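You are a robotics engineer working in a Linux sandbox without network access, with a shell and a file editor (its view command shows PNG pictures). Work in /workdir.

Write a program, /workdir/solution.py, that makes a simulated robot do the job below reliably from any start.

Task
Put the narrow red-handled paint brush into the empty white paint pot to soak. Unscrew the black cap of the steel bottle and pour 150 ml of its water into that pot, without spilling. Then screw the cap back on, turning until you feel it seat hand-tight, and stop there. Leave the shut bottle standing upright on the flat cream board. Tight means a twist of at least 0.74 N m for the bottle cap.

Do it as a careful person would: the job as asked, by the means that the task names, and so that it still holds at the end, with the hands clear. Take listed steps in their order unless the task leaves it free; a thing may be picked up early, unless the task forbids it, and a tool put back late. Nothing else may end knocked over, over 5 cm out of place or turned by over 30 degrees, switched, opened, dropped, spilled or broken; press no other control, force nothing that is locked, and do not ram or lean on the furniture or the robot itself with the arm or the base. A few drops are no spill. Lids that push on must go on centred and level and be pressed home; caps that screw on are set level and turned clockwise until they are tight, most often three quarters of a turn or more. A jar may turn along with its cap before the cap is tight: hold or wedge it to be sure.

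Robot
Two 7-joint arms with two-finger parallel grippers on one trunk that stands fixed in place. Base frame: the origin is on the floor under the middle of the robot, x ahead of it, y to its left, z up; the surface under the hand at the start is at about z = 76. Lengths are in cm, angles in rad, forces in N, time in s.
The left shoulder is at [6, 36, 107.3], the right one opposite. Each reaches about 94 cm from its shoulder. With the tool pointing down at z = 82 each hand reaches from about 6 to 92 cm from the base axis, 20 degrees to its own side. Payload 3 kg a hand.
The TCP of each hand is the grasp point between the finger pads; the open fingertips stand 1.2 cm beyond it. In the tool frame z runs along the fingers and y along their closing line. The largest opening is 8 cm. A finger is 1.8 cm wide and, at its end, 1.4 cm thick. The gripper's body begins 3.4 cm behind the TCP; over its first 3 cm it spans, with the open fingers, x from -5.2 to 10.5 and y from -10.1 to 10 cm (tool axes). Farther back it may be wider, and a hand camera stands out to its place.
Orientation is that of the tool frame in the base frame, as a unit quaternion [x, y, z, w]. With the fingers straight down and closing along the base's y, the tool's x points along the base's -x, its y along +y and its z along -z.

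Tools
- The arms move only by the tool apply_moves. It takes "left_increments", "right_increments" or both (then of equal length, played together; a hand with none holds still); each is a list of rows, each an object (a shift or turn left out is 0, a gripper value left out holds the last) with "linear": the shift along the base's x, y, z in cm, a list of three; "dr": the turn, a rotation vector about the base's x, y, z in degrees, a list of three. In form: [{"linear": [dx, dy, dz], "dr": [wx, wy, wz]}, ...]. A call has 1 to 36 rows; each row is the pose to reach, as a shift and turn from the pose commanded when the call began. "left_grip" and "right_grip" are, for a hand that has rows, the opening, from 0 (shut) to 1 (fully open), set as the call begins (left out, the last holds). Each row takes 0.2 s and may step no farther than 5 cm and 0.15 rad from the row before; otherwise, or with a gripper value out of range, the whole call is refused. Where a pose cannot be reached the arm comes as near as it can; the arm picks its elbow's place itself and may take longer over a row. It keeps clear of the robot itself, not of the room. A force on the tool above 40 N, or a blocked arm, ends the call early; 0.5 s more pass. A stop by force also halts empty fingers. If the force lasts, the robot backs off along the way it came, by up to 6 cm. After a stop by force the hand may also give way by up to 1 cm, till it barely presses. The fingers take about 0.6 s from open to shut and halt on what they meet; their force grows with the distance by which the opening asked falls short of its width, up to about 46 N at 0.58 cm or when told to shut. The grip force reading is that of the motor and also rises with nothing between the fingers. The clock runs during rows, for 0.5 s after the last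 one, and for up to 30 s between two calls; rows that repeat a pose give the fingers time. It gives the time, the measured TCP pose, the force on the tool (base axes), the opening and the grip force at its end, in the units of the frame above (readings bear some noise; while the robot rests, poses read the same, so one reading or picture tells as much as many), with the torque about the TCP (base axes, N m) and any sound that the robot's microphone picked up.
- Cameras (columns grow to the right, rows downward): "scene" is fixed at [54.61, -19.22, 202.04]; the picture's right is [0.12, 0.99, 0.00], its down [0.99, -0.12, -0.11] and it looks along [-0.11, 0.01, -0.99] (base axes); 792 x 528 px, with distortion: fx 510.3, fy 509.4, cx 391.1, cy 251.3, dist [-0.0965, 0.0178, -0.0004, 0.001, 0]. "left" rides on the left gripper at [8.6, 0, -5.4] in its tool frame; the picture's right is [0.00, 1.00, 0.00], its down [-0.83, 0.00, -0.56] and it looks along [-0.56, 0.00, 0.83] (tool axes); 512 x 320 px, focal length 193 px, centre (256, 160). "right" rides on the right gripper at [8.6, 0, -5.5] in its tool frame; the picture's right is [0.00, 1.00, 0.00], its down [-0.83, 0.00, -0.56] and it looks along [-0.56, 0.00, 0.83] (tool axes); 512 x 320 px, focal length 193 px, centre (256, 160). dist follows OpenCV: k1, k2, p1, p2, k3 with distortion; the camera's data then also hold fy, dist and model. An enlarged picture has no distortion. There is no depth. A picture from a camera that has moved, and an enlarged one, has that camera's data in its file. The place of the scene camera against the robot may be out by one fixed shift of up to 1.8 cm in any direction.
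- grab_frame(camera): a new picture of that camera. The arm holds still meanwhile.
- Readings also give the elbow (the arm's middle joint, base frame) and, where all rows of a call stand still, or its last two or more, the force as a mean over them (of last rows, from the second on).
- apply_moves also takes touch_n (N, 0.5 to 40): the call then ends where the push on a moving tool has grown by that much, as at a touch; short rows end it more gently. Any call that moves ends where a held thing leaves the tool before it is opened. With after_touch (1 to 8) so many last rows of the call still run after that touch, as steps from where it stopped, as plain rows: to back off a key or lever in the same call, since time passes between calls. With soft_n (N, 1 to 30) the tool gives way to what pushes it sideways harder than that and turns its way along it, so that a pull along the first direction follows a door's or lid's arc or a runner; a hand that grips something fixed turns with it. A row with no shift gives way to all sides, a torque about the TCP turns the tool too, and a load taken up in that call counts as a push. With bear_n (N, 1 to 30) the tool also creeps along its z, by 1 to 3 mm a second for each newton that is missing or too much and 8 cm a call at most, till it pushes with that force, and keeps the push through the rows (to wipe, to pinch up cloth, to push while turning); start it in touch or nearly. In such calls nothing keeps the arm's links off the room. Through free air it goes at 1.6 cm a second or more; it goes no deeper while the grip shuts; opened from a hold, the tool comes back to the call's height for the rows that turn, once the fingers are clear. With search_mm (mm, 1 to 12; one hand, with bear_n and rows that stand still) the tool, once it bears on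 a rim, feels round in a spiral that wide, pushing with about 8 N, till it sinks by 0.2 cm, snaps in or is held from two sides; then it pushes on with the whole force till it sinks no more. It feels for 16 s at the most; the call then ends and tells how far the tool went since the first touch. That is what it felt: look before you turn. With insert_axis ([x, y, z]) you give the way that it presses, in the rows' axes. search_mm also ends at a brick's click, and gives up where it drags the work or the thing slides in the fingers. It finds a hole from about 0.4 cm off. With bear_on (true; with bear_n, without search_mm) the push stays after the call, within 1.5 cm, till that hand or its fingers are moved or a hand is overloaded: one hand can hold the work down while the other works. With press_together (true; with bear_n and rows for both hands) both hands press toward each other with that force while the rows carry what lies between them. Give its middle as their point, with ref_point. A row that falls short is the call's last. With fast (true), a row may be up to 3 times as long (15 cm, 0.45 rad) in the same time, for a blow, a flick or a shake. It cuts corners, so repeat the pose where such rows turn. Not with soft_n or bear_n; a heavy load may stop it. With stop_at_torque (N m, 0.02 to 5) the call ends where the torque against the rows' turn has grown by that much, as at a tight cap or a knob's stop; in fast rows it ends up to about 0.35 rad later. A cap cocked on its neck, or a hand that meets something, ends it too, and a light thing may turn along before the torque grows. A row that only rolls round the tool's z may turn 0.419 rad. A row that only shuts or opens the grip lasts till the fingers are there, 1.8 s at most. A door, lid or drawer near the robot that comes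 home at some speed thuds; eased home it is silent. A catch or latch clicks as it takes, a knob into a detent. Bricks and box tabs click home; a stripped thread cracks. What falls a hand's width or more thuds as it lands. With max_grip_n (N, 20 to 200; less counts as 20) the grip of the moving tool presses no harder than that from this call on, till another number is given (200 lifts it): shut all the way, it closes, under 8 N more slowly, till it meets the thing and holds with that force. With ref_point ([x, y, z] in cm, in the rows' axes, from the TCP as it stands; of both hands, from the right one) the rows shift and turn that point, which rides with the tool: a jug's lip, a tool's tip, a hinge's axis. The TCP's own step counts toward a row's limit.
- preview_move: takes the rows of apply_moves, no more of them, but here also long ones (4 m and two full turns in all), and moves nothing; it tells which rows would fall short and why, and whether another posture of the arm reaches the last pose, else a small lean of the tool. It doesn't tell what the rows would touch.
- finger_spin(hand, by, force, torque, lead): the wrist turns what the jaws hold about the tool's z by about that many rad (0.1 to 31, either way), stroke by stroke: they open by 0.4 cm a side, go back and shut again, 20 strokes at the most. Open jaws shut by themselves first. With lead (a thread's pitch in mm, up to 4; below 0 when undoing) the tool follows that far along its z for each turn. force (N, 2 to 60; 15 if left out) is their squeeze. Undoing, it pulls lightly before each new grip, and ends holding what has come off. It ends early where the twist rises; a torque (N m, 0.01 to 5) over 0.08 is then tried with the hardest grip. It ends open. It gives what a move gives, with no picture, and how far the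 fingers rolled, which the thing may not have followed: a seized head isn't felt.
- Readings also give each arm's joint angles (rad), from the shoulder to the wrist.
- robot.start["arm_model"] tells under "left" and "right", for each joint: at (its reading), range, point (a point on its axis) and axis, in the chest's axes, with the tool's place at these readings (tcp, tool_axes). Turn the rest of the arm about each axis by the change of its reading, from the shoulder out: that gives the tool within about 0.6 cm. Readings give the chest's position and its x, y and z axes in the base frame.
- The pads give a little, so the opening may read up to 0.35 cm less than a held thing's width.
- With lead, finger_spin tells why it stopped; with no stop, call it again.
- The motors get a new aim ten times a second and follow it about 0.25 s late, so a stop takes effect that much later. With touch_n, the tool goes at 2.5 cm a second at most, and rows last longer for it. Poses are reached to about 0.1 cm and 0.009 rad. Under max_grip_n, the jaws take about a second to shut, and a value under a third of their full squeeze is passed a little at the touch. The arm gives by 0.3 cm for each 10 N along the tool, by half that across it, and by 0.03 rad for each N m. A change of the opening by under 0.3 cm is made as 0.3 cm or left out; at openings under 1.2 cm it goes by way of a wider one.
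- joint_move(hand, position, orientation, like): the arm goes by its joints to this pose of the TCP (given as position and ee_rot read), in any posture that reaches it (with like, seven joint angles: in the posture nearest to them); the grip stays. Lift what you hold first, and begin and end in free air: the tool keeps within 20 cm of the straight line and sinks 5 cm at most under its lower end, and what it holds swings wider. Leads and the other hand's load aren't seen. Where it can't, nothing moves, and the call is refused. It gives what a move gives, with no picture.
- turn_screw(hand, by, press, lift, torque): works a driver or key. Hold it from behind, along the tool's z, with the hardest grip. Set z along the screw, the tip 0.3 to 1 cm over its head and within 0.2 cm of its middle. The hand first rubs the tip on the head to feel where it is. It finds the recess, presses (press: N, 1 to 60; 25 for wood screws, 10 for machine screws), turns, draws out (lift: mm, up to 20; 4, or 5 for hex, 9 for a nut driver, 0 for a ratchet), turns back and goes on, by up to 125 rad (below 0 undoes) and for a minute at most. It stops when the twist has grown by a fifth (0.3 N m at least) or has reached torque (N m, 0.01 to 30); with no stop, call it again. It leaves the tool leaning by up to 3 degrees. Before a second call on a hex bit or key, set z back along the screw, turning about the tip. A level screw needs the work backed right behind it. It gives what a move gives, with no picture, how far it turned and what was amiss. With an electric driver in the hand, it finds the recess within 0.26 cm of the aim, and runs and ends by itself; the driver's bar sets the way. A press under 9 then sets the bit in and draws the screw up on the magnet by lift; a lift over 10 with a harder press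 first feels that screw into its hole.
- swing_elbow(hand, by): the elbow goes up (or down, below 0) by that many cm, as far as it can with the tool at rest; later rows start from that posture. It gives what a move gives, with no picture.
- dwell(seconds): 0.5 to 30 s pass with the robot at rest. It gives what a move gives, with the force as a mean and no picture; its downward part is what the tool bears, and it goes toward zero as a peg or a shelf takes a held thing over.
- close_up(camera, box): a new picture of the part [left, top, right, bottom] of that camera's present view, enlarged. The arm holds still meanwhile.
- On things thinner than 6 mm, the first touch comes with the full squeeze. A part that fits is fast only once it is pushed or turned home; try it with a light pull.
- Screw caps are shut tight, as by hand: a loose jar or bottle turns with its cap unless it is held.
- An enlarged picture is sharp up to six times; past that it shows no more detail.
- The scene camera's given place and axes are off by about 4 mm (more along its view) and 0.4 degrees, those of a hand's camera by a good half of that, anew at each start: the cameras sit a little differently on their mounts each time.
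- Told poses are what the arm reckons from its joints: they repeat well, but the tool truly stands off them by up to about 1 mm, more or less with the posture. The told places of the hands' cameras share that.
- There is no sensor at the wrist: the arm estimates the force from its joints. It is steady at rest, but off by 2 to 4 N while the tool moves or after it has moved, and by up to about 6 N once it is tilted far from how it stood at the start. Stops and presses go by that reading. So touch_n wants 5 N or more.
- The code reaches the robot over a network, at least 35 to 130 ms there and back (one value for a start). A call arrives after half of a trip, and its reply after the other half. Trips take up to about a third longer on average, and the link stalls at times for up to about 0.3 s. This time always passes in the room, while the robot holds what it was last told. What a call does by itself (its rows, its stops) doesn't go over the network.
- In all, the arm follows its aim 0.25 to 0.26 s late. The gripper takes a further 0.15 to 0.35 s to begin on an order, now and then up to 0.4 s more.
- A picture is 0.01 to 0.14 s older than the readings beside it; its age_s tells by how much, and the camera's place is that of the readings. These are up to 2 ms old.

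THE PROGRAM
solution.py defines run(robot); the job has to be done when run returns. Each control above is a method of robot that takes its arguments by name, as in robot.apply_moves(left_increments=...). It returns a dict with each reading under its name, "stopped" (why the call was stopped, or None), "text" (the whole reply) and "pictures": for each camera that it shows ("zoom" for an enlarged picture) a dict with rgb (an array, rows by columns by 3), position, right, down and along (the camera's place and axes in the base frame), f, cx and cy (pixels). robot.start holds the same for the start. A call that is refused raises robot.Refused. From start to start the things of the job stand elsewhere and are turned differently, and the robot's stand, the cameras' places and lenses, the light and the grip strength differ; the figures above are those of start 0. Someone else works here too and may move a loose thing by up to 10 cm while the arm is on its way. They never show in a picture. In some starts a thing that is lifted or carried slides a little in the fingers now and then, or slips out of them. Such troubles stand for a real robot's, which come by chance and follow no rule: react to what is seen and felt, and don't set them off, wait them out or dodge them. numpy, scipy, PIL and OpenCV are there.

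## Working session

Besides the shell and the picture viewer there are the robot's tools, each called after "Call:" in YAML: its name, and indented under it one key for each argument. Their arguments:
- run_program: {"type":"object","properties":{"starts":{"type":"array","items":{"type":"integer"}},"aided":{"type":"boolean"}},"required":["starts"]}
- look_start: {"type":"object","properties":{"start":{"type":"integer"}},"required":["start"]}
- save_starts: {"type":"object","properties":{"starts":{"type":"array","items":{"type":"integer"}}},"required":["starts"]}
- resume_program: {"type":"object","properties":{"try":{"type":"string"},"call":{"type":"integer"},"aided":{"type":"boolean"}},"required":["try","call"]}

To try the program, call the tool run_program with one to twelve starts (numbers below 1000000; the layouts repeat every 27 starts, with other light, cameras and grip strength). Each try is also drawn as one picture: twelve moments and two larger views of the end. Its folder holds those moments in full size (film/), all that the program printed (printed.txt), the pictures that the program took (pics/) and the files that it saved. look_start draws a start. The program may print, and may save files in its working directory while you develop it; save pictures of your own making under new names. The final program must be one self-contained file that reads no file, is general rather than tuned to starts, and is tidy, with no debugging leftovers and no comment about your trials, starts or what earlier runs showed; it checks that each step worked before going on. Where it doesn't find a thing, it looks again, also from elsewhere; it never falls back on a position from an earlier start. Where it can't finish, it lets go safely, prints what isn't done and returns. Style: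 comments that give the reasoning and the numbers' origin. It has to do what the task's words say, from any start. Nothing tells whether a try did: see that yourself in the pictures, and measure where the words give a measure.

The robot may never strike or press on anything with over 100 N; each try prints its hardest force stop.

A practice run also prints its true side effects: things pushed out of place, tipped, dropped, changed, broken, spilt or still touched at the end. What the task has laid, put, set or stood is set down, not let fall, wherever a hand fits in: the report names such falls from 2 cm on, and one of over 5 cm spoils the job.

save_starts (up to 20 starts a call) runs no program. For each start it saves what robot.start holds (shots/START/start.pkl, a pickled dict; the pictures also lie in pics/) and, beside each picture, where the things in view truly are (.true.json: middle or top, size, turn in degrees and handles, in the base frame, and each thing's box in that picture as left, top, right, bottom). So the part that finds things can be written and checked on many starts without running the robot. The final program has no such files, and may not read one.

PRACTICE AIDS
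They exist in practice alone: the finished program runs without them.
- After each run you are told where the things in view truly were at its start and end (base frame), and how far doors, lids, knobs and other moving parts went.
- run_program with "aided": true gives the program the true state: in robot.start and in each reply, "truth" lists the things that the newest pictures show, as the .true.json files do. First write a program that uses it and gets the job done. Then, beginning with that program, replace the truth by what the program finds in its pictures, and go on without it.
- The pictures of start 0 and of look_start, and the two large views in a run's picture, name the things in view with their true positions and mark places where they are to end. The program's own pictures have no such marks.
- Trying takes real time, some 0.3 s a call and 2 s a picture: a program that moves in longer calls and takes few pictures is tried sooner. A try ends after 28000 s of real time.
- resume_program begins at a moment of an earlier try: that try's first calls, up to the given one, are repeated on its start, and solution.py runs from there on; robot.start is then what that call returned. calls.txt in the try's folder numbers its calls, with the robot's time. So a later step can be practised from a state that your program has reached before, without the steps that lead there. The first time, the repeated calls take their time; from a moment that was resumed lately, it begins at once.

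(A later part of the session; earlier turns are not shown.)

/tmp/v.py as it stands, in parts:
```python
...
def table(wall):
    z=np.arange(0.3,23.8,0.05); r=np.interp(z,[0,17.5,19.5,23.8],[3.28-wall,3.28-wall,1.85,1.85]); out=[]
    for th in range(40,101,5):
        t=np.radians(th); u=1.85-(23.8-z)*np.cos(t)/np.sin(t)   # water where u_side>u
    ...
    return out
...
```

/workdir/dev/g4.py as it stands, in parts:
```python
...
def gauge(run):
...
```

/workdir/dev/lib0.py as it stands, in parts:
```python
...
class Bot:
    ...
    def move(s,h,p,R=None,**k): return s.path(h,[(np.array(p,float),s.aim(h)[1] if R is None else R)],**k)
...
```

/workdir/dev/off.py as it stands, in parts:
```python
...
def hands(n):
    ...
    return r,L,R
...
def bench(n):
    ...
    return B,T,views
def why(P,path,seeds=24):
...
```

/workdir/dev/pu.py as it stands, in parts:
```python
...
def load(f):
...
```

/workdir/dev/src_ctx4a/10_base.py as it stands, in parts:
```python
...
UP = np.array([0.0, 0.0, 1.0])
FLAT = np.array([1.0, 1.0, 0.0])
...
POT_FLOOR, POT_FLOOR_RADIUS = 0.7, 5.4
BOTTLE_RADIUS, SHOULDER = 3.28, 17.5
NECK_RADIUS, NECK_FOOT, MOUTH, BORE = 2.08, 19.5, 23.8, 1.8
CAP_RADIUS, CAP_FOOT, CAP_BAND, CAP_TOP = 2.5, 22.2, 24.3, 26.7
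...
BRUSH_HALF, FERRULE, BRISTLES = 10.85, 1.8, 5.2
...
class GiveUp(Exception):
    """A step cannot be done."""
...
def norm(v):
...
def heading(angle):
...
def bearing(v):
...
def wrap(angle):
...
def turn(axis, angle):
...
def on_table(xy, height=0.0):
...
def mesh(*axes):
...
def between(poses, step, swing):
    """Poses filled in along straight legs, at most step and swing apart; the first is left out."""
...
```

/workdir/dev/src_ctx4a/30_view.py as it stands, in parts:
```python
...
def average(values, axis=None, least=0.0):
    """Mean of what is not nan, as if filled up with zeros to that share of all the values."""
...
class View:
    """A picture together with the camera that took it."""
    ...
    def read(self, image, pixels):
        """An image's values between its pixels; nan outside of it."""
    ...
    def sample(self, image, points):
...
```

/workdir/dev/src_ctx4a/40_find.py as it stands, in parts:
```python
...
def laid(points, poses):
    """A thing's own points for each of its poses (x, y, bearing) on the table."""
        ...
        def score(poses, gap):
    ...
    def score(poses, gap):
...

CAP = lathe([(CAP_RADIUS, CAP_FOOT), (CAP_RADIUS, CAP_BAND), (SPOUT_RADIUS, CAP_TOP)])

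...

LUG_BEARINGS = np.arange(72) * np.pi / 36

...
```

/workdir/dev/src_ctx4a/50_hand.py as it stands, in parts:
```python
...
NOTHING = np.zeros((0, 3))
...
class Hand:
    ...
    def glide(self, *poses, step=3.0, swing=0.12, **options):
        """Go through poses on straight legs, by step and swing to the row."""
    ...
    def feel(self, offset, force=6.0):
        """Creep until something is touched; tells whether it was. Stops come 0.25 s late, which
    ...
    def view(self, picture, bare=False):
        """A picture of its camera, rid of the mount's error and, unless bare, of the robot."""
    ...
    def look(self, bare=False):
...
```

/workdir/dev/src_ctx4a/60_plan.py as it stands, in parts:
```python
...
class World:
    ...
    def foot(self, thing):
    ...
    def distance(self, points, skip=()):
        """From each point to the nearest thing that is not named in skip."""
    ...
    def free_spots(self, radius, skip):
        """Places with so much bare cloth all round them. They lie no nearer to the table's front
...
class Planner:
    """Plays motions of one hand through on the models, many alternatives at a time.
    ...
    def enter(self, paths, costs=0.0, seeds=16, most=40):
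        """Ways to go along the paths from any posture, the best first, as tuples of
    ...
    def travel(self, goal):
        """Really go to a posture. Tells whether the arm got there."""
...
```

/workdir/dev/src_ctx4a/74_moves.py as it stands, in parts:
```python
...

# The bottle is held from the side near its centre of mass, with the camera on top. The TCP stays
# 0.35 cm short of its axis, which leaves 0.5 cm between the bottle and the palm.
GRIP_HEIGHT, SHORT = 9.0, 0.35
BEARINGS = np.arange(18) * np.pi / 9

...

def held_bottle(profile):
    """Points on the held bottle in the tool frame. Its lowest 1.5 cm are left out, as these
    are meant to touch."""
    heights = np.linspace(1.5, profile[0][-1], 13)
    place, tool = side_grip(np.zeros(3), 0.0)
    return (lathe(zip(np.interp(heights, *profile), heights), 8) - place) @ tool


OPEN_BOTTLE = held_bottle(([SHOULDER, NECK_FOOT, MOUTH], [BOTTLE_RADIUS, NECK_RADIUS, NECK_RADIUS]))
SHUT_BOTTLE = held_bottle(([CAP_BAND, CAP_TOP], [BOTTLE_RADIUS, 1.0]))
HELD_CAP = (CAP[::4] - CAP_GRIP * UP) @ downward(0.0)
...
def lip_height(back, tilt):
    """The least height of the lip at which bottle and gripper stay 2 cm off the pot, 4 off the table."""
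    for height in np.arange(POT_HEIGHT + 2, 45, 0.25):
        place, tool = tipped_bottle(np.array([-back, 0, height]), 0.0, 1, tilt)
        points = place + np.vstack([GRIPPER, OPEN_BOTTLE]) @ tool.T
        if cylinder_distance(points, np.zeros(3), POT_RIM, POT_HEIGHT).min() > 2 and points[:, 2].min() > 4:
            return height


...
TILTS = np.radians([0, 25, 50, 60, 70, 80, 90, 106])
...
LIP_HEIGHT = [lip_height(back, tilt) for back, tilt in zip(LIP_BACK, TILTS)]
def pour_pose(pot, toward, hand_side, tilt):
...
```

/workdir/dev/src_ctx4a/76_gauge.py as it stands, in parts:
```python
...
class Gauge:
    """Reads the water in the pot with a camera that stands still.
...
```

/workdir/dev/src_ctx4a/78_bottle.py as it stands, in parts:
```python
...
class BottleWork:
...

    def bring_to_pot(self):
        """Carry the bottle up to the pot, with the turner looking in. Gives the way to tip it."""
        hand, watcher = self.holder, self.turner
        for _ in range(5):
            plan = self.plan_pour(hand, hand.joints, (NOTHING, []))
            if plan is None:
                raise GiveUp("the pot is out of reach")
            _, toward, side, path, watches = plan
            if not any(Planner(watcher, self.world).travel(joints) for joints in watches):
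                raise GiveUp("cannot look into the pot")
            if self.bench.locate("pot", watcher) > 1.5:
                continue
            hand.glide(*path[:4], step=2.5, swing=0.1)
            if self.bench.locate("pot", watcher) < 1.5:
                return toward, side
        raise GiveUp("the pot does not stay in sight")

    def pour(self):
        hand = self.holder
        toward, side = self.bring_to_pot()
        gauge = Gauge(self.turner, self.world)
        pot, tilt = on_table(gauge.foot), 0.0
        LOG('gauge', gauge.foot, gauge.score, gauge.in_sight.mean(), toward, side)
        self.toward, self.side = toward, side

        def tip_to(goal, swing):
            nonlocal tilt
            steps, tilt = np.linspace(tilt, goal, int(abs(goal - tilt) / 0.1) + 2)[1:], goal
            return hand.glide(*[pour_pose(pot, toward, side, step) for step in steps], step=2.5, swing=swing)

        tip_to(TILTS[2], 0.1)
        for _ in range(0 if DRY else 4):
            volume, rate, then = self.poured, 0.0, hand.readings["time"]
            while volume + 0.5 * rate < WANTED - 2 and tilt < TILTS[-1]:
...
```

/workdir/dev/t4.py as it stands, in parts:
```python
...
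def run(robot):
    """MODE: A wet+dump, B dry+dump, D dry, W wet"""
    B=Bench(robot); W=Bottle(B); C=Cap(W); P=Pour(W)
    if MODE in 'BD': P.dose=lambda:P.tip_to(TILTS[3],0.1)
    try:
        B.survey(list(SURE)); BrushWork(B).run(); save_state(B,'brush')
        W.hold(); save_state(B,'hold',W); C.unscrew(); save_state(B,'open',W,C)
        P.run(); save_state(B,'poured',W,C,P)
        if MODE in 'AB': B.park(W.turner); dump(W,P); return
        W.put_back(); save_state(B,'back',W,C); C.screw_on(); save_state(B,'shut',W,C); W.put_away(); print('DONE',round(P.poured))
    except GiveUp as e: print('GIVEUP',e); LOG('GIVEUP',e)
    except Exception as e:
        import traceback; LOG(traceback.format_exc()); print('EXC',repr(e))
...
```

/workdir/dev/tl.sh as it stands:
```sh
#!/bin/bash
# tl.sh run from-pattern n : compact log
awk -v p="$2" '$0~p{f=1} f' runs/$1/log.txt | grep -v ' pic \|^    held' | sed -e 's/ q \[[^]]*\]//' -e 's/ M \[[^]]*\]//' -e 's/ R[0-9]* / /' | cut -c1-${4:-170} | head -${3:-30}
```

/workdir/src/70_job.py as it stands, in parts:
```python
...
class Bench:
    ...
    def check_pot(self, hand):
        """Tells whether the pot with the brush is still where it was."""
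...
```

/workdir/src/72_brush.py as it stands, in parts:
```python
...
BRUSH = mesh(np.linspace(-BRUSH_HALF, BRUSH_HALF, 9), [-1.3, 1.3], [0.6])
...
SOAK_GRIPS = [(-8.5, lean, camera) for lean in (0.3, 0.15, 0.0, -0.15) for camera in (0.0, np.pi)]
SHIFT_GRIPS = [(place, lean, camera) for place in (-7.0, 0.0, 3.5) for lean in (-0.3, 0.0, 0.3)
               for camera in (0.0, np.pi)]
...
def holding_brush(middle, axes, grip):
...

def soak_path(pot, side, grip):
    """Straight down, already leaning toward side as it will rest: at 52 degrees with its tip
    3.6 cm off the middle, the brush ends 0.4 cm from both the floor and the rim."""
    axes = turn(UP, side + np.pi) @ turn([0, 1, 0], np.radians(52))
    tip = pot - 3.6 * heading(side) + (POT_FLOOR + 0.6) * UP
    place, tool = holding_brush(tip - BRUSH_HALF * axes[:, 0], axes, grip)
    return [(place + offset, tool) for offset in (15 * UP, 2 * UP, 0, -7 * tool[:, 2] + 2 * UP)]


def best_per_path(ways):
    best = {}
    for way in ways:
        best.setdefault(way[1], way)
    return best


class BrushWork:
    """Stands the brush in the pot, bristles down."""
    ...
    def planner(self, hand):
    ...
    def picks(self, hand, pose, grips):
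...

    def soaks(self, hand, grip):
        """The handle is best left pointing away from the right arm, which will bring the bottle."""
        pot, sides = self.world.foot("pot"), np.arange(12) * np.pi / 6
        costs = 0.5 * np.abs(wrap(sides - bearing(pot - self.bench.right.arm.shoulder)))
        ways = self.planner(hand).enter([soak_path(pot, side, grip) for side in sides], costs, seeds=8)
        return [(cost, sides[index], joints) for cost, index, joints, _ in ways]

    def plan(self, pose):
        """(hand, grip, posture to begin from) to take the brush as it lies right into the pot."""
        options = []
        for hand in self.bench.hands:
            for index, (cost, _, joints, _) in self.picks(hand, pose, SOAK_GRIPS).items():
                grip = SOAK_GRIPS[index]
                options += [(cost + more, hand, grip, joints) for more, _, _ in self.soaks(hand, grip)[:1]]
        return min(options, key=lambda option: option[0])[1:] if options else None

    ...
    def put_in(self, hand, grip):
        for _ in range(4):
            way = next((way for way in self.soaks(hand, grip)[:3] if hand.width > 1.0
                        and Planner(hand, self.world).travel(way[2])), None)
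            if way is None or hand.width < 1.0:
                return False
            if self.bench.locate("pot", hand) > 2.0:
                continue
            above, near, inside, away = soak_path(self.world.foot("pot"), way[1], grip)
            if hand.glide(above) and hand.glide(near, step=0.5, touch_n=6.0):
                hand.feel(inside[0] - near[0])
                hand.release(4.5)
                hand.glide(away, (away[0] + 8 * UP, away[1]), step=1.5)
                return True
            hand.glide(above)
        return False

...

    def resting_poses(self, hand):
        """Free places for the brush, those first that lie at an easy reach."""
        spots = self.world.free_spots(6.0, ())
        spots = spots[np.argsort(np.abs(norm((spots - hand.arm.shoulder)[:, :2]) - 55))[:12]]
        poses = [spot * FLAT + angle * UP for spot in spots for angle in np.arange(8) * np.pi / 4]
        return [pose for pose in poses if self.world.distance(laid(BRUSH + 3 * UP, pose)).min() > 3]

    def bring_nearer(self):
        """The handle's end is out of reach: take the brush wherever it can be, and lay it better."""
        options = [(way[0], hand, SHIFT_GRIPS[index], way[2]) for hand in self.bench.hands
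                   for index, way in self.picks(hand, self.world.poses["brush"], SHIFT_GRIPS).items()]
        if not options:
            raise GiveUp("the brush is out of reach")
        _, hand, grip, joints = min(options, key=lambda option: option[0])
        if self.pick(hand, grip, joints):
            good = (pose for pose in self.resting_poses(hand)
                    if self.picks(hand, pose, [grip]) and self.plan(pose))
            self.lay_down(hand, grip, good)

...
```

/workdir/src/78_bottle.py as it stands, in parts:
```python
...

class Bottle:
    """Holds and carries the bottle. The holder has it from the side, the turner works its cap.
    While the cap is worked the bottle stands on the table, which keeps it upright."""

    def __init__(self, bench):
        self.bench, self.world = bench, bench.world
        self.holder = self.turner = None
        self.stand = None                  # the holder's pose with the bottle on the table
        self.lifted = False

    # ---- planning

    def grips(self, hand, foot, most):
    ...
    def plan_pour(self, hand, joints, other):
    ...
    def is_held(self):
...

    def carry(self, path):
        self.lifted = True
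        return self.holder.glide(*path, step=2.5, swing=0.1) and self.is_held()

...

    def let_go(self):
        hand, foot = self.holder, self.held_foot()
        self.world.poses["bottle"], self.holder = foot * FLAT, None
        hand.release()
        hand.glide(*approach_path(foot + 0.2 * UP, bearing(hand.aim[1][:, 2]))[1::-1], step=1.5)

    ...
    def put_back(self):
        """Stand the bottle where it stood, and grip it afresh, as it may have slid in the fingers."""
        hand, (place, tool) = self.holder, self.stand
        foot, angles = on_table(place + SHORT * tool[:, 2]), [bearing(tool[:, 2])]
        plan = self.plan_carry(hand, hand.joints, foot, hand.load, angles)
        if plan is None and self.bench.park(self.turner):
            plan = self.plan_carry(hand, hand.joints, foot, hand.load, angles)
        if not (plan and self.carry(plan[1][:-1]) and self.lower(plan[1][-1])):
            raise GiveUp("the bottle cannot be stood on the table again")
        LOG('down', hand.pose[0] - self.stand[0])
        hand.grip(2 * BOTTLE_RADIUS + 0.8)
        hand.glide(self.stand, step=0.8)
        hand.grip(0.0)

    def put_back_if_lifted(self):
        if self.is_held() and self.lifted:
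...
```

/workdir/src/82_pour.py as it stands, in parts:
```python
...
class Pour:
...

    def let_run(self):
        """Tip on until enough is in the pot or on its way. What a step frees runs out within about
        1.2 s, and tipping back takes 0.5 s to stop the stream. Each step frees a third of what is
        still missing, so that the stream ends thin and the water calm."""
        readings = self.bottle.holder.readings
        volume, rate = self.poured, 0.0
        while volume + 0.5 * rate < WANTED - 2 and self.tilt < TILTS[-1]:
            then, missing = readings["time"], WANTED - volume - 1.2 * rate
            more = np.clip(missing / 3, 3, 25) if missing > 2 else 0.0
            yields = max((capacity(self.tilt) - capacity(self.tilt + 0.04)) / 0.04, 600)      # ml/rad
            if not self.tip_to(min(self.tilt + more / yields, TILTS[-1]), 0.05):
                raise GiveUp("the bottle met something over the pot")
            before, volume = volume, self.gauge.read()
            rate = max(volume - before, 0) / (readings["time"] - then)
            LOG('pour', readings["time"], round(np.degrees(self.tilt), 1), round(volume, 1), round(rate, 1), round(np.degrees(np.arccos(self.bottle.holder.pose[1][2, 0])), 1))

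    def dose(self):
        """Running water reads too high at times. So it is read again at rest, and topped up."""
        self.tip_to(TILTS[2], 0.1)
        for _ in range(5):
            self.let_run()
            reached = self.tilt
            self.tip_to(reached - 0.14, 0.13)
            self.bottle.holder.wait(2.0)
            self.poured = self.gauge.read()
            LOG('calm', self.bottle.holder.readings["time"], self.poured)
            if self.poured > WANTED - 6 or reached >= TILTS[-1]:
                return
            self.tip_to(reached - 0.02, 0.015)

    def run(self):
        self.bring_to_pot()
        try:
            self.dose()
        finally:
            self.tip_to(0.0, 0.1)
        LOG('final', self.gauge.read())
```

```bash
cd /workdir; python3 - <<'E'
import re
def sub(f,a,b,n=1):
    s=open(f).read(); assert s.count(a)>=1,(f,a); open(f,'w').write(s.replace(a,b) if n==0 else s.replace(a,b,n))
sub('src/10_base.py',"""CAP_RADIUS, CAP_FOOT""","""BOTTLE_PROFILE = ([SHOULDER, 18.0, 18.5, 19.0, 19.5, 19.8],                  # heights, radii
                  [BOTTLE_RADIUS, 3.22, 3.09, 2.82, 2.3, NECK_RADIUS])
# The bottle is held from the side near its centre of mass, with the camera on top. The TCP stays
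# 0.35 cm short of its axis, which leaves 0.5 cm between the bottle and the palm.
GRIP_HEIGHT, SHORT = 9.0, 0.35
CAP_RADIUS, CAP_FOOT""")
sub('src/74_moves.py',"""# The bottle is held from the side near its centre of mass, with the camera on top. The TCP stays
# 0.35 cm short of its axis, which leaves 0.5 cm between the bottle and the palm.
GRIP_HEIGHT, SHORT = 9.0, 0.35
""","")
sub('src/74_moves.py',"held_bottle(([SHOULDER, NECK_FOOT, MOUTH], [BOTTLE_RADIUS, NECK_RADIUS, NECK_RADIUS]))","held_bottle(BOTTLE_PROFILE, MOUTH)")
sub('src/74_moves.py',"held_bottle(([CAP_BAND, CAP_TOP], [BOTTLE_RADIUS, 1.0]))","held_bottle(([CAP_BAND, CAP_TOP], [BOTTLE_RADIUS, 1.0]), CAP_TOP)")
sub('src/74_moves.py',"def held_bottle(profile):","def held_bottle(profile, top):")
sub('src/74_moves.py',"np.linspace(1.5, profile[0][-1], 13)","np.linspace(1.5, top, 13)")
sub('src/40_find.py',"LUG_BEARINGS = ","""def bottle_sag(view, place, tool):
    \"\"\"How far the held bottle has slid down in the fingers, and the fit's score. Well gripped,
    it has its shoulder just above the picture of the hand's camera; sliding, it brings it in.\"\"\"
    colours = np.log(cv2.GaussianBlur(view.rgb, (0, 0), 1.0) + 10)
    edges = cv2.GaussianBlur(np.tanh(25 * np.abs(np.gradient(colours, axis=1)).max(2)), (0, 0), 1.2)
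    trials = mesh(np.arange(0, 8.1, 0.25), np.arange(-0.2, 1.5, 0.1), [-0.1, 0, 0.1], np.linspace(-0.06, 0.06, 5))
    sag, depth, aside, lean = trials.T[..., None]
    ups, eye = np.linspace(2.0, 8.6, 40), (view.eye - place) @ tool
    low, radii, high = (np.interp(GRIP_HEIGHT + ups + sag + step, *BOTTLE_PROFILE) for step in (-0.2, 0, 0.2))
    axis = depth + lean * (ups - 5)
    # Where the camera's rays graze each of the bottle's circles.
    cosine = np.clip((radii - (high - low) / 0.4 * (ups - eye[0])) / (axis - eye[2]), -1, 1)
    sides = [np.stack(np.broadcast_arrays(ups, aside + side * radii * np.sqrt(1 - cosine ** 2),
                                          axis - radii * cosine), -1) for side in (-1, 1)]
    scores = average(view.sample(edges, place + np.hstack(sides) @ tool.T), 1)
    best = (scores - 0.004 * sag[:, 0]).argmax()
    return sag[best, 0], scores[best]


LUG_BEARINGS = """)
E
cat > dev/s2.py <<'E'
import glob,pickle,numpy as np,cv2,time
exec(''.join(open(f).read() for f in sorted(glob.glob('src/*.py'))))
for dz,pic,(p,t),m,cl in pickle.load(open('runs/026_start3/sag.pkl','rb')):
    v=View(pic); v.eye+=t@m; t0=time.time(); print(dz,bottle_sag(v,p,t),round(time.time()-t0,2))
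E
python3 dev/s2.py; dev/tl.sh 024_start4 '^#1 ' 60 200 | tail -32
```

```text
0 (np.float64(0.25), np.float64(0.8613756179809571)) 0.25
0.5 (np.float64(0.75), np.float64(0.8444643020629883)) 0.14
1 (np.float64(1.25), np.float64(0.7846185207366944)) 0.13
2 (np.float64(2.0), np.float64(0.8075716018676757)) 0.14
3 (np.float64(3.0), np.float64(0.8050785064697266)) 0.14
4 (np.float64(4.0), np.float64(0.8279046058654785)) 0.14
  <plan 0.1s None
  <plan 0.2s None
  <plan 0.1s None
  <plan 0.0s None
  <plan 0.1s None
  <plan 0.1s None
  <plan 0.3s None
  <plan 0.3s None
  <plan 0.2s None
  <plan 0.2s None
  <plan 0.2s None
  <plan 0.2s None
  <plan 0.2s None
  <plan 0.2s None
  <plan 0.3s None
  <plan 0.3s None
  <plan 0.2s None
  <plan 0.2s None
  <plan 0.2s None
  <plan 0.2s None
  <plan 0.2s None
  <plan 0.2s None
  <plan 0.3s None
  <plan 0.3s None
  <plan 0.2s None
  <plan 0.3s None
  <plan 0.2s None
  <plan 0.2s None
  <plan 0.2s None
  <plan 0.2s None
  <plan 0.2s None
  <plan 0.3s None
```

View /workdir/runs/024_start4/film.png

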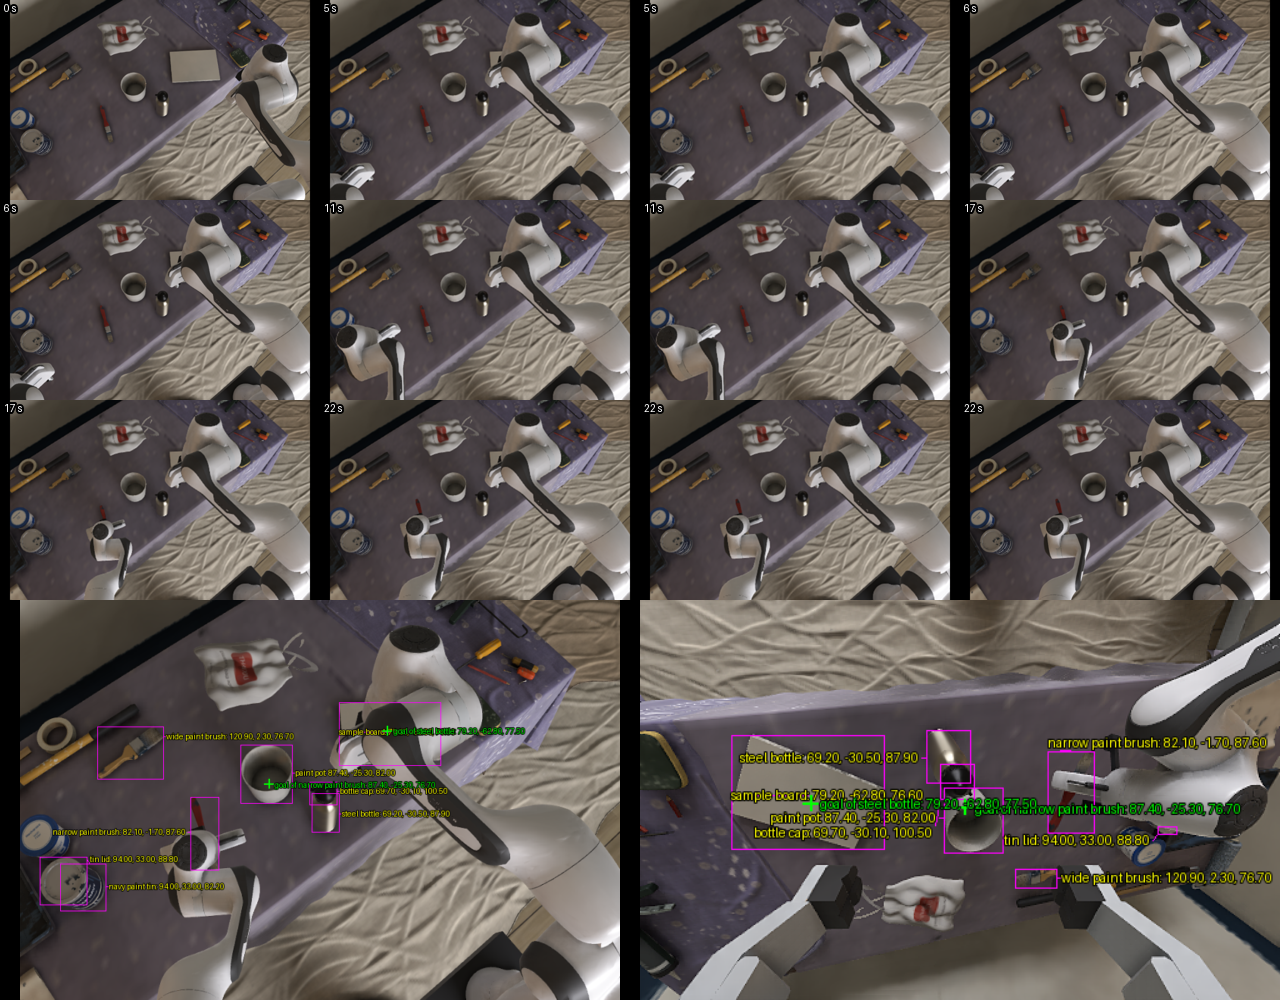

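```bash
cd /workdir; dev/tl.sh 024_start4 '.' 200 200 | grep -v '<plan .*None' | cut -c1-170; grep -c '<plan' runs/024_start4/log.txt; sed -n 20,60p dev/off.py; cat dev/o1.py
```

```text
  <table_edges 0.0s ((49.0), (127.0))
#1 joint t2.7 l [61.02, 27.21, 127.82] F [-1.8, 0.3, -0.8] w 7.99 
#2 joint t4.7 r [61.01, -35.21, 127.77] F [-1.5, -1.1, 0.8] w 7.99 
  <camera_error 0.3s (([-0.14, 0.08, 0.16]), np.float32(0.5987424))
  <camera_error 0.2s (([-0.44, 0.04, 0.32]), np.float32(0.58817446))
  find pot 3 [ 87.14 -25.03   0.  ] 0.84 err [-0.26  0.27] 
  find bottle 3 [ 69.   -30.28   0.  ] 0.82 err [-0.2   0.22] 
  find board 3 [ 79.24 -62.47   2.54] 0.81 err [0.04 0.33] 
  find brush 3 [81.98 -1.4   2.83] 0.92 err [-0.22  0.2 ] 1.1
  <table_edges 0.0s ((55.0), (127.0))
#6 joint t10.9 l [75.81, 16.63, 109.86] F [-1.9, 1.0, -1.6] w 7.99 
#7 joint t12.5 l [78.62, -0.33, 88.66] F [-0.5, 0.4, -1.7] w 7.99 
#8 apply t14.1 l [78.63, -0.3, 88.67] F [-0.5, 0.5, -1.6] w 4.99 {'left_grip': 0.625}
  find brush 1 [82.15 -1.73  2.82] 0.88 err [-0.05 -0.13] 0.7
#10 apply t15.7 l [78.86, -0.58, 82.64] F [-0.6, -0.5, 0.5] w 4.99 
  find brush 1 [82.17 -1.82  2.82] 0.87 err [-0.03 -0.22] 0.4
#12 apply t17.2 l [78.87, -0.77, 78.65] F [-0.7, 0.3, -0.1] w 4.99 
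#13 apply t18.6 l [78.89, -0.76, 77.64] F [-1.0, 1.5, -0.9] w 4.99 {'touch_n': 8.0}
#14 apply t20.6 l [78.89, -0.69, 77.69] F [-2.2, -0.2, 0.9] w 2.52 {'left_grip': 0.0}
#15 apply t22.4 l [78.89, -0.73, 88.59] F [-1.8, 0.4, 0.3] w 2.52 
  <pick 0.5s True
  <lay_down 19.8s False
GIVEUP no place for the brush can be reached
88
            if cal: h.mount=camera_error(View(p),*h.pose)[0]
            v=h.view(p)
        views.append(v.classify(v.cloth_tone()))
    names=dict(pot='paint pot',bottle='steel bottle',board='sample board',brush='narrow paint brush')
    T={k:np.array([*D['T'][v]['centre'][:2],np.radians(D['T'][v]['yaw'])]) for k,v in names.items()}
    return r,L,R,views,T
def bench(n):
    r,L,R,views,T=survey(n)
    B=Bench(r); B.left.readings.update(L.readings)
    for h in B.hands: h.aim=h.pose
    B.world.poses.update({k:v*([1,1,0] if k in('pot','bottle') else 1) for k,v in T.items()}); B.map_clutter(views)
    return B,T,views
def why(P,path,seeds=24):
    arm=P.arm; rnd=np.random.default_rng(0); out=[]
    for place,tool in path:
        j=rnd.uniform([-0.5,-0.3,-0.7,1.4,-2.2,0.4,-3.2],[0.5,0.8,0.7,2.5,2.2,1.9,1.7],(seeds,7)); j[:,0]-=arm.side*bearing(place-arm.shoulder)+0.8*j[:,2]
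        j,e=arm.solve(np.tile(place,(seeds,1)),np.tile(tool,(seeds,1,1)),j,25); ok=(e<0.01)
        if not ok.any(): out.append('unreach'); continue
        j=j[ok]; k=np.argmax(np.minimum(arm.slack(j)*10,P.clearance(j))); j=j[k:k+1]
        pts=place+P.hull@tool.T; w=P.world.distance(pts,P.skip); b=arm.balls(j)[0]; wb=(P.world.distance(b,P.skip)-arm.radii)[arm.links>1]
        out.append(f'[sl{arm.slack(j)[0]:.2f} c{P.clearance(j)[0]:.1f} hull{w.min():.1f}@{pts[w.argmin()].round().astype(int).tolist()} arm{wb.min():.1f}]')
    return ' '.join(out)
exec(open('/workdir/dev/off.py').read())
for n in map(int,sys.argv[1:]):
    B,T,views=bench(n); w=B.world; pot=w.foot('pot'); side=bearing(pot-B.right.arm.shoulder)
    w.handle=np.array([-4*heading(side)+0.9*UP,10*heading(side)+17*UP]); del w.poses['brush']
    W=BottleWork(B); t=time.time(); p=W.plan_hold(w.foot('bottle'))
    print(n,round(time.time()-t,1),p and (p[0].name,round(np.degrees(p[1]))),flush=True)
```

```bash
cd /workdir; cat > dev/o2.py <<'E'
exec(open('/workdir/dev/off.py').read())
LOG=lambda *a:None
B,T,views=bench(4); w=B.world; K=BrushWork(B); pot=w.foot('pot')
for h in B.hands:
    for g in SOAK_GRIPS:
        s=K.soaks(h,g); print(h.name,g,[(round(c,1),round(np.degrees(a))) for c,a,_ in s[:4]])
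R=B.right
for side in np.radians([120,150,180,210,240]):
    for g in SOAK_GRIPS[:2]+SOAK_GRIPS[-2:]: print(round(np.degrees(side)),g,why(K.planner(R),soak_path(pot,side,g)[:3]))
print(len(w.free_spots(6.0,())),w.free_spots(6.0,())[:,:2].tolist())
print([tuple(p.round(1).tolist()) for p in K.resting_poses(B.left)][::8])
E
python3 dev/o2.py
```

```text
left (-8.5, 0.3, 0.0) []
left (-8.5, 0.3, 3.141592653589793) []
left (-8.5, 0.15, 0.0) []
left (-8.5, 0.15, 3.141592653589793) []
left (-8.5, 0.0, 0.0) []
left (-8.5, 0.0, 3.141592653589793) []
left (-8.5, -0.15, 0.0) []
left (-8.5, -0.15, 3.141592653589793) []
right (-8.5, 0.3, 0.0) []
right (-8.5, 0.3, 3.141592653589793) []
right (-8.5, 0.15, 0.0) []
right (-8.5, 0.15, 3.141592653589793) []
right (-8.5, 0.0, 0.0) [(np.float64(2.4), 300), (np.float64(2.4), 300), (np.float64(2.5), 300)]
right (-8.5, 0.0, 3.141592653589793) []
right (-8.5, -0.15, 0.0) [(np.float64(2.1), 300), (np.float64(2.1), 300), (np.float64(2.1), 300)]
right (-8.5, -0.15, 3.141592653589793) []
120 (-8.5, 0.3, 0.0) unreach unreach unreach
120 (-8.5, 0.3, 3.141592653589793) unreach unreach unreach
120 (-8.5, -0.15, 0.0) unreach unreach unreach
120 (-8.5, -0.15, 3.141592653589793) unreach unreach unreach
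150 (-8.5, 0.3, 0.0) unreach unreach unreach
150 (-8.5, 0.3, 3.141592653589793) unreach unreach unreach
150 (-8.5, -0.15, 0.0) unreach unreach unreach
150 (-8.5, -0.15, 3.141592653589793) unreach unreach unreach
180 (-8.5, 0.3, 0.0) unreach unreach unreach
180 (-8.5, 0.3, 3.141592653589793) unreach unreach unreach
180 (-8.5, -0.15, 0.0) unreach unreach unreach
180 (-8.5, -0.15, 3.141592653589793) unreach unreach unreach
210 (-8.5, 0.3, 0.0) unreach unreach unreach
210 (-8.5, 0.3, 3.141592653589793) unreach unreach unreach
210 (-8.5, -0.15, 0.0) unreach unreach unreach
210 (-8.5, -0.15, 3.141592653589793) unreach unreach unreach
240 (-8.5, 0.3, 0.0) unreach unreach unreach
240 (-8.5, 0.3, 3.141592653589793) unreach unreach unreach
240 (-8.5, -0.15, 0.0) unreach unreach unreach
240 (-8.5, -0.15, 3.141592653589793) unreach unreach unreach
71 [[69.2, -16.0], [69.2, -12.0], [69.2, -8.0], [69.2, -4.0], [69.2, 0.0], [69.2, 4.0], [69.2, 8.0], [69.2, 12.0], [69.2, 16.0], [69.2, 20.0], [69.2, 24.0], [69.2, 28.0], [69.2, 32.0], [69.2, 36.0], [69.2, 40.0], [73.2, -16.0], [73.2, -12.0], [73.2, -8.0], [73.2, -4.0], [73.2, 0.0], [73.2, 4.0], [73.2, 8.0], [73.2, 12.0], [73.2, 16.0], [73.2, 20.0], [73.2, 24.0], [73.2, 28.0], [73.2, 32.0], [73.2, 36.0], [73.2, 40.0], [77.2, -12.0], [77.2, -8.0], [77.2, -4.0], [77.2, 0.0], [77.2, 4.0], [77.2, 8.0], [77.2, 12.0], [77.2, 16.0], [77.2, 20.0], [77.2, 24.0], [77.2, 28.0], [77.2, 32.0], [77.2, 36.0], [77.2, 40.0], [81.2, -8.0], [81.2, -4.0], [81.2, 0.0], [81.2, 4.0], [81.2, 8.0], [81.2, 12.0], [81.2, 16.0], [81.2, 20.0], [81.2, 24.0], [81.2, 28.0], [81.2, 40.0], [85.2, -8.0], [85.2, -4.0], [85.2, 0.0], [85.2, 4.0], [85.2, 8.0], [85.2, 12.0], [85.2, 16.0], [85.2, 20.0], [89.2, -8.0], [89.2, -4.0], [89.2, 0.0], [89.2, 4.0], [89.2, 8.0], [89.2, 12.0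], [89.2, 16.0], [89.2, 20.0]]
[(69.2, 36.0, 0.0), (69.2, 40.0, 0.0), (69.2, 32.0, 0.0), (69.2, 28.0, 0.0), (69.2, 24.0, 0.0), (69.2, 20.0, 0.0), (69.2, 16.0, 0.0), (73.2, 36.0, 0.0), (73.2, 40.0, 0.0), (73.2, 32.0, 0.0), (69.2, 12.0, 0.0), (73.2, 28.0, 0.0)]
```

```bash
cd /workdir; cat > dev/ed.py <<'E'
def sub(f,a,b,n=1):
    f='/workdir/src/'+f; s=open(f).read(); assert s.count(a)>=1,(f,a); open(f,'w').write(s.replace(a,b) if n==0 else s.replace(a,b,n))
def cut(f,a,b,new):
    """replace from a up to (not including) b"""
    f='/workdir/src/'+f; s=open(f).read(); i=s.index(a); j=s.index(b,i) if b else len(s); open(f,'w').write(s[:i]+new+s[j:])
E
python3 - <<'E'
exec(open('dev/ed.py').read())
cut('72_brush.py','def soak_path','def best_per_path','''def soak_path(pot, side, roll, grip):
    """Straight down, already leaning toward side as it will rest: at 52 degrees with its tip
    3.6 cm off the middle, the brush ends 0.4 cm from both the floor and the rim."""
    axes = turn(UP, side + np.pi) @ turn([0, 1, 0], np.radians(52)) @ turn([1, 0, 0], roll)
    tip = pot - 3.6 * heading(side) + (POT_FLOOR + 0.6) * UP
    place, tool = holding_brush(tip - BRUSH_HALF * axes[:, 0], axes, grip)
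    return [(place + offset, tool) for offset in (15 * UP, 2 * UP, 0, -7 * tool[:, 2] + 2 * UP)]


''')
cut('72_brush.py','    def soaks','    def plan(','''    def soaks(self, hand, grip):
        """The handle is best left pointing away from the right arm, which will bring the bottle.
        Rolled onto its edge, the brush can be put into a pot that is otherwise too far off."""
        pot = self.world.foot("pot")
        for rolls in ([0.0], [-0.9, -0.5, 0.5, 0.9]):
            leans = mesh(np.arange(12) * np.pi / 6, rolls)
            costs = 0.5 * np.abs(wrap(leans[:, 0] - bearing(pot - self.bench.right.arm.shoulder)))
            paths = [soak_path(pot, *lean, grip) for lean in leans]
            ways = self.planner(hand).enter(paths, costs + 2 * np.abs(leans[:, 1]), seeds=8)
            if ways:
                return [(cost, leans[index], joints) for cost, index, joints, _ in ways]
        return []

''')
sub('72_brush.py','soak_path(self.world.foot("pot"), way[1], grip)','soak_path(self.world.foot("pot"), *way[1], grip)')
cut('72_brush.py','    def resting_poses','    def bring_nearer','''    def resting_poses(self, hand):
        """Free places for the brush, those first that both this hand and the one nearest to the
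        pot reach with ease."""
        spots, pot = self.world.free_spots(6.0, ()), self.world.foot("pot")
        nearest = min(self.bench.hands, key=lambda hand: norm(hand.arm.shoulder - pot))
        effort = [np.abs(norm((spots - user.arm.shoulder)[:, :2]) - 55) for user in (hand, nearest)]
        spots = spots[np.argsort(np.max(effort, 0))[:24:2]]
        poses = [spot * FLAT + angle * UP for spot in spots for angle in np.arange(8) * np.pi / 4]
        return [pose for pose in poses if self.world.distance(laid(BRUSH + 3 * UP, pose)).min() > 3]

''')
E
cat > dev/o2.py <<'E'
exec(open('/workdir/dev/off.py').read())
LOG=lambda *a:None
B,T,views=bench(4); w=B.world; K=BrushWork(B); pot=w.foot('pot')
for h in B.hands[1:]:
    for g in SOAK_GRIPS:
        s=K.soaks(h,g); print(h.name,g,[(round(float(c),1),round(np.degrees(a[0])),float(a[1])) for c,a,_ in s[:4]])
t=time.time(); print(K.plan(w.poses['brush']),time.time()-t)
options = [(way[0], hand, SHIFT_GRIPS[index], way[2]) for hand in B.hands for index, way in K.picks(hand, w.poses["brush"], SHIFT_GRIPS).items()]
_, hand, grip, joints = min(options, key=lambda option: option[0]); print(hand.name,grip)
for pose in K.resting_poses(hand)[:24]:
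    p=K.picks(hand,pose,[grip]) and K.plan(pose); print(pose,p and (p[0].name,p[1]),round(time.time()-t,1))
E
python3 dev/o2.py
```

```text
right (-8.5, 0.3, 0.0) [(3.0, 30, 0.5), (3.3, 60, 0.9)]
right (-8.5, 0.3, 3.141592653589793) [(2.5, 60, 0.5), (2.9, 30, 0.5), (3.1, 30, 0.5), (3.1, 30, 0.5)]
right (-8.5, 0.15, 0.0) [(3.4, 30, 0.9), (4.0, 60, 0.9)]
right (-8.5, 0.15, 3.141592653589793) []
right (-8.5, 0.0, 0.0) [(2.4, 300, 0.0), (2.4, 300, 0.0), (2.5, 300, 0.0)]
right (-8.5, 0.0, 3.141592653589793) []
right (-8.5, -0.15, 0.0) [(2.1, 300, 0.0), (2.1, 300, 0.0), (2.1, 300, 0.0)]
right (-8.5, -0.15, 3.141592653589793) []
None 0.03132295608520508
left (3.5, -0.3, 3.141592653589793)
[69.2  0.   0. ] {} 0.2
[69.2   0.    0.79] ('right', (-8.5, -0.15, 0.0)) 1.2
[69.2   0.    1.57] ('right', (-8.5, -0.15, 0.0)) 2.1
[69.2   0.    2.36] ('right', (-8.5, -0.15, 0.0)) 2.9
[69.2   0.    3.14] ('right', (-8.5, -0.15, 0.0)) 3.1
[69.2   0.    3.93] ('right', (-8.5, -0.15, 0.0)) 3.5
[69.2   0.    4.71] {} 3.5
[69.2  0.   5.5] {} 3.6
[69.2 -4.   0. ] {} 3.6
[69.2  -4.    0.79] ('right', (-8.5, -0.15, 0.0)) 4.6
[69.2  -4.    1.57] ('right', (-8.5, -0.15, 0.0)) 5.4
[69.2  -4.    2.36] ('right', (-8.5, -0.15, 0.0)) 6.1
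[69.2  -4.    3.14] ('right', (-8.5, -0.15, 0.0)) 6.5
[69.2  -4.    3.93] ('right', (-8.5, -0.15, 0.0)) 7.1
[69.2  -4.    4.71] {} 7.1
[69.2 -4.   5.5] {} 7.1
[69.2  8.   0. ] ('right', (-8.5, -0.15, 0.0)) 8.5
[69.2   8.    0.79] ('right', (-8.5, -0.15, 0.0)) 10.0
[69.2   8.    1.57] ('right', (-8.5, -0.15, 0.0)) 11.4
[69.2   8.    2.36] ('right', (-8.5, -0.15, 0.0)) 12.6
[69.2   8.    3.14] None 12.9
[69.2   8.    3.93] None 13.4
[69.2   8.    4.71] None 13.8
[69.2  8.   5.5] ('right', (-8.5, -0.15, 0.0)) 15.4
```

```bash
cd /workdir; python3 - <<'E'
exec(open('dev/ed.py').read())
sub('74_moves.py','stay 2 cm off the pot, 4 off the table."""','stay 2 cm off the pot and the bottle\'s\n    foot 4 cm off the table."""')
sub('74_moves.py','points[:, 2].min() > 4:','points[:, 2].min() > 5.4:')
sub('78_bottle.py','''class Bottle:''','''MOST_SAG = 2.0            # slid further down, the bottle brings the gripper too near to the pot


class Bottle:''')
sub('78_bottle.py','''        self.lifted = False

    # ---- planning''','''        self.lifted = False
        self.sag = 0.0                     # how far the bottle has slid down in the fingers

    # ---- planning''')
sub('78_bottle.py','''            self.lifted = False
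            del self''','''            self.lifted, self.sag = False, 0.0
            del self''')
cut('78_bottle.py','    def carry(self, path):','    def let_go','''    def move(self, poses, swing=0.1):
        """Poses are planned for a sound grip. The hand keeps higher by what the bottle has slid."""
        self.lifted = True
        return self.holder.glide(*[(place + self.sag * tool[:, 0], tool) for place, tool in poses],
                                 step=2.5, swing=swing)

    def see_sag(self):
        if not self.is_held():
            raise GiveUp("the bottle has left the fingers")
        sag, score = bottle_sag(self.holder.look(bare=True), *self.holder.pose)
        LOG('sag', sag, round(score, 2), TRUE.get('steel bottle') and round(2.9 - self.holder.pose[1][:, 0] @ (TRUE['steel bottle']['centre'] - self.holder.pose[0]), 2))
        self.sag = sag if score > 0.4 else self.sag
        return self.sag

    def carry(self, path, most_sag=MOST_SAG):
        """In short stretches, with a look at the grip after each, so that a bottle that has slid
        down to the table is not dragged over it. Tells whether it came along."""
        place, tool = self.holder.aim
        for pose in between([(place - self.sag * tool[:, 0], tool), *path], 12.0, 0.7):
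            arrived = self.move([pose])
            if self.see_sag() > most_sag or not arrived:
                return False
        return True

    def lower(self, pose):
        """Feel for the surface that is meant to be 1 cm under this pose. Tells whether it is met."""
        if self.move([(pose[0] + UP, pose[1])]):
            self.lifted = not self.holder.feel(-(3.5 + self.sag) * UP)
        return self.is_held() and not self.lifted

''')
sub('78_bottle.py','''        if not (plan and self.carry(plan[1][:-1]) and self.lower(plan[1][-1])):''','''        if not (plan and self.carry(plan[1][:-1], np.inf) and self.lower(plan[1][-1])):''')
sub('78_bottle.py','''        hand.glide(self.stand, step=0.8)
        hand.grip(0.0)
''','''        hand.glide(self.stand, step=0.8)
        hand.grip(0.0)
        self.sag = 0.0
''')
cut('82_pour.py','    def bring_to_pot','    def let_run','''    def bring_to_pot(self):
        """Carry the bottle up to the pot, which is looked at before and after that way, and tip it
        as far as it is sure to stay dry. A bottle that slides on the way is gripped afresh."""
        bottle, hand, watcher = self.bottle, self.bottle.holder, self.bottle.turner
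        for _ in range(8):
            plan = bottle.plan_pour(hand, hand.joints, (NOTHING, []))
            if plan is None and bottle.lifted:
                bottle.put_back()
                continue
            if plan is None:
                raise GiveUp("the pot is out of reach")
            _, toward, side, path, watches = plan
            if not any(Planner(watcher, self.world).travel(joints) for joints in watches):
                raise GiveUp("cannot look into the pot")
            if not self.bench.check_pot(watcher):
                continue
            if bottle.carry(path[:4]):
                if not self.bench.check_pot(watcher):
                    continue
                self.gauge = Gauge(watcher, self.world)
                self.way = on_table(self.gauge.foot), toward, side
                LOG('gauge', self.gauge.foot, self.gauge.score, self.gauge.in_sight.mean(), toward, side)
                if self.tip_to(TILTS[2], 0.1) and bottle.see_sag() <= MOST_SAG:
                    return
                self.tip_to(0.0, 0.1)
            bottle.put_back()
        raise GiveUp("the bottle does not get to the pot")

    def tip_to(self, goal, swing):
        tilts, self.tilt = np.linspace(self.tilt, goal, int(abs(goal - self.tilt) / 0.1) + 2)[1:], goal
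        return self.bottle.move([pour_pose(*self.way, tilt) for tilt in tilts], swing)

''')
sub('82_pour.py','''        self.tip_to(TILTS[2], 0.1)
        for _ in range(5):''','''        for _ in range(5):''')
sub('82_pour.py','''        finally:
            self.tip_to(0.0, 0.1)''','''        finally:
            self.tip_to(TILTS[2], 0.1)
            self.bottle.see_sag()
            self.tip_to(0.0, 0.1)''')
E
sed -i 's/P.dose=lambda:P.tip_to(TILTS\[3\],0.1)/P.dose=lambda:P.tip_to(TILTS[3],0.1)/' dev/t4.py; dev/build.sh dev/log.py dev/t4.py; python3 - <<'E'
exec(open('/workdir/dev/off.py').read()); print(LIP_HEIGHT)
E
```

```text
2153 solution.py
[np.float64(27.75), np.float64(27.0), np.float64(27.5), np.float64(22.5), np.float64(20.0), np.float64(17.0), np.float64(15.25), np.float64(14.0)]
```

Call:
run_program:
  starts: [3,4,7,16]
  aided: true

```text
start 3: the program ran to its end; ended at 266 s after 166 calls; force stops 0; side effects: none; picture: runs/027_start3/film.png
truly, at the start (base frame, cm): narrow paint brush middle [34.6, 36.4, 76.7], turned -7.0 degrees; paint pot middle [54.4, 12.6, 82.0], turned -113.0 degrees; steel bottle middle [35.3, -13.9, 87.9], turned 32.0 degrees; sample board middle [32.4, -34.1, 76.6], turned -69.0 degrees; bottle cap middle [35.8, -13.6, 100.5], turned 32.0 degrees; tin lid middle [54.0, 53.0, 88.8], turned -75.0 degrees; wide paint brush middle [77.9, 29.6, 76.7], turned -86.0 degrees; carrier bag middle [82.7, -23.2, 77.1]
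truly, at the end (base frame, cm): narrow paint brush middle [56.3, 13.6, 84.6], turned -152.0 degrees; paint pot middle [54.4, 12.6, 82.0], turned -113.0 degrees; steel bottle middle [32.8, -34.1, 89.1], turned 66.0 degrees; sample board middle [32.4, -34.1, 76.6], turned -69.0 degrees; bottle cap middle [32.5, -34.7, 101.8], turned -119.0 degrees
truly, parts that move: pole grip slides from 0 (shut) to 360 (open) mm: -0 at the start, -0 to -0 on the way, -0 at the end
DONE 0

start 4: the program ran to its end; ended at 21 s after 15 calls; force stops 0; side effects: sash brush is still touched; picture: runs/027_start4/film.png
truly, at the start (base frame, cm): narrow paint brush middle [82.2, -1.6, 76.7], turned 161.0 degrees; paint pot middle [87.4, -25.3, 82.0], turned 18.0 degrees; steel bottle middle [69.2, -30.5, 87.9], turned 38.0 degrees; sample board middle [79.2, -62.8, 76.6], turned -35.0 degrees; bottle cap middle [69.7, -30.1, 100.5], turned 38.0 degrees
truly, at the end (base frame, cm): narrow paint brush middle [82.1, -1.7, 87.7], turned 161.0 degrees; paint pot middle [87.4, -25.3, 82.0], turned 18.0 degrees; steel bottle middle [69.2, -30.5, 87.9], turned 38.0 degrees; sample board middle [79.2, -62.8, 76.6], turned -35.0 degrees; bottle cap middle [69.7, -30.1, 100.5], turned 38.0 degrees; tin lid middle [94.0, 33.0, 88.8], turned -75.0 degrees; navy paint tin middle [94.0, 33.0, 82.2], turned -75.0 degrees; wide paint brush middle [120.9, 2.3, 76.7], turned -86.0 degrees
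GIVEUP no place for the brush can be reached

start 7: the program ran to its end; ended at 264 s after 186 calls; force stops 0; side effects: none; picture: runs/027_start7/film.png
truly, at the start (base frame, cm): narrow paint brush middle [28.1, 24.8, 76.7], turned -100.0 degrees; paint pot middle [42.4, 17.9, 82.0], turned -87.0 degrees; steel bottle middle [27.5, -2.6, 87.9], turned -102.0 degrees; sample board middle [41.4, -40.2, 76.6], turned -51.0 degrees; tin lid middle [59.0, 48.0, 88.8], turned -75.0 degrees; lid middle [76.0, 49.0, 84.8], turned -80.0 degrees; wide paint brush middle [76.5, 24.6, 76.7], turned -86.0 degrees; navy paint tin middle [59.0, 48.0, 82.2], turned -75.0 degrees; wall filler tub middle [76.0, 49.0, 80.5], turned -80.0 degrees; bottle cap middle [27.4, -3.2, 100.5], turned -102.0 degrees
truly, at the end (base frame, cm): narrow paint brush middle [44.2, 19.2, 84.6], turned -151.0 degrees; paint pot middle [42.4, 17.9, 82.0], turned -87.0 degrees; steel bottle middle [41.8, -40.0, 89.1], turned -89.0 degrees; sample board middle [41.4, -40.2, 76.6], turned -51.0 degrees; bottle cap middle [41.9, -39.4, 101.8], turned 81.0 degrees
truly, parts that move: pole grip slides from 0 (shut) to 360 (open) mm: -0 at the start, -0 to -0 on the way, -0 at the end
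DONE 0

start 16: the program ran to its end; ended at 341 s after 232 calls; force stops 0; side effects: none; picture: runs/027_start16/film.png
truly, at the start (base frame, cm): narrow paint brush middle [35.5, 41.5, 76.7], turned -35.0 degrees; paint pot middle [34.4, 14.5, 82.0], turned -161.0 degrees; steel bottle middle [59.1, -6.0, 87.9], turned -166.0 degrees; sample board middle [59.6, -30.7, 76.6], turned -179.0 degrees; bottle cap middle [58.5, -6.2, 100.5], turned -166.0 degrees
truly, at the end (base frame, cm): narrow paint brush middle [35.3, 16.5, 84.6], turned -117.0 degrees; paint pot middle [34.4, 14.5, 82.0], turned -160.0 degrees; steel bottle middle [59.3, -31.4, 89.1], turned -172.0 degrees; sample board middle [59.6, -30.7, 76.6], turned -179.0 degrees; bottle cap middle [59.9, -31.2, 101.8], turned 19.0 degrees
truly, parts that move: pole grip slides from 0 (shut) to 360 (open) mm: -0 at the start, -0 to -0 on the way, -0 at the end
DONE 0
```

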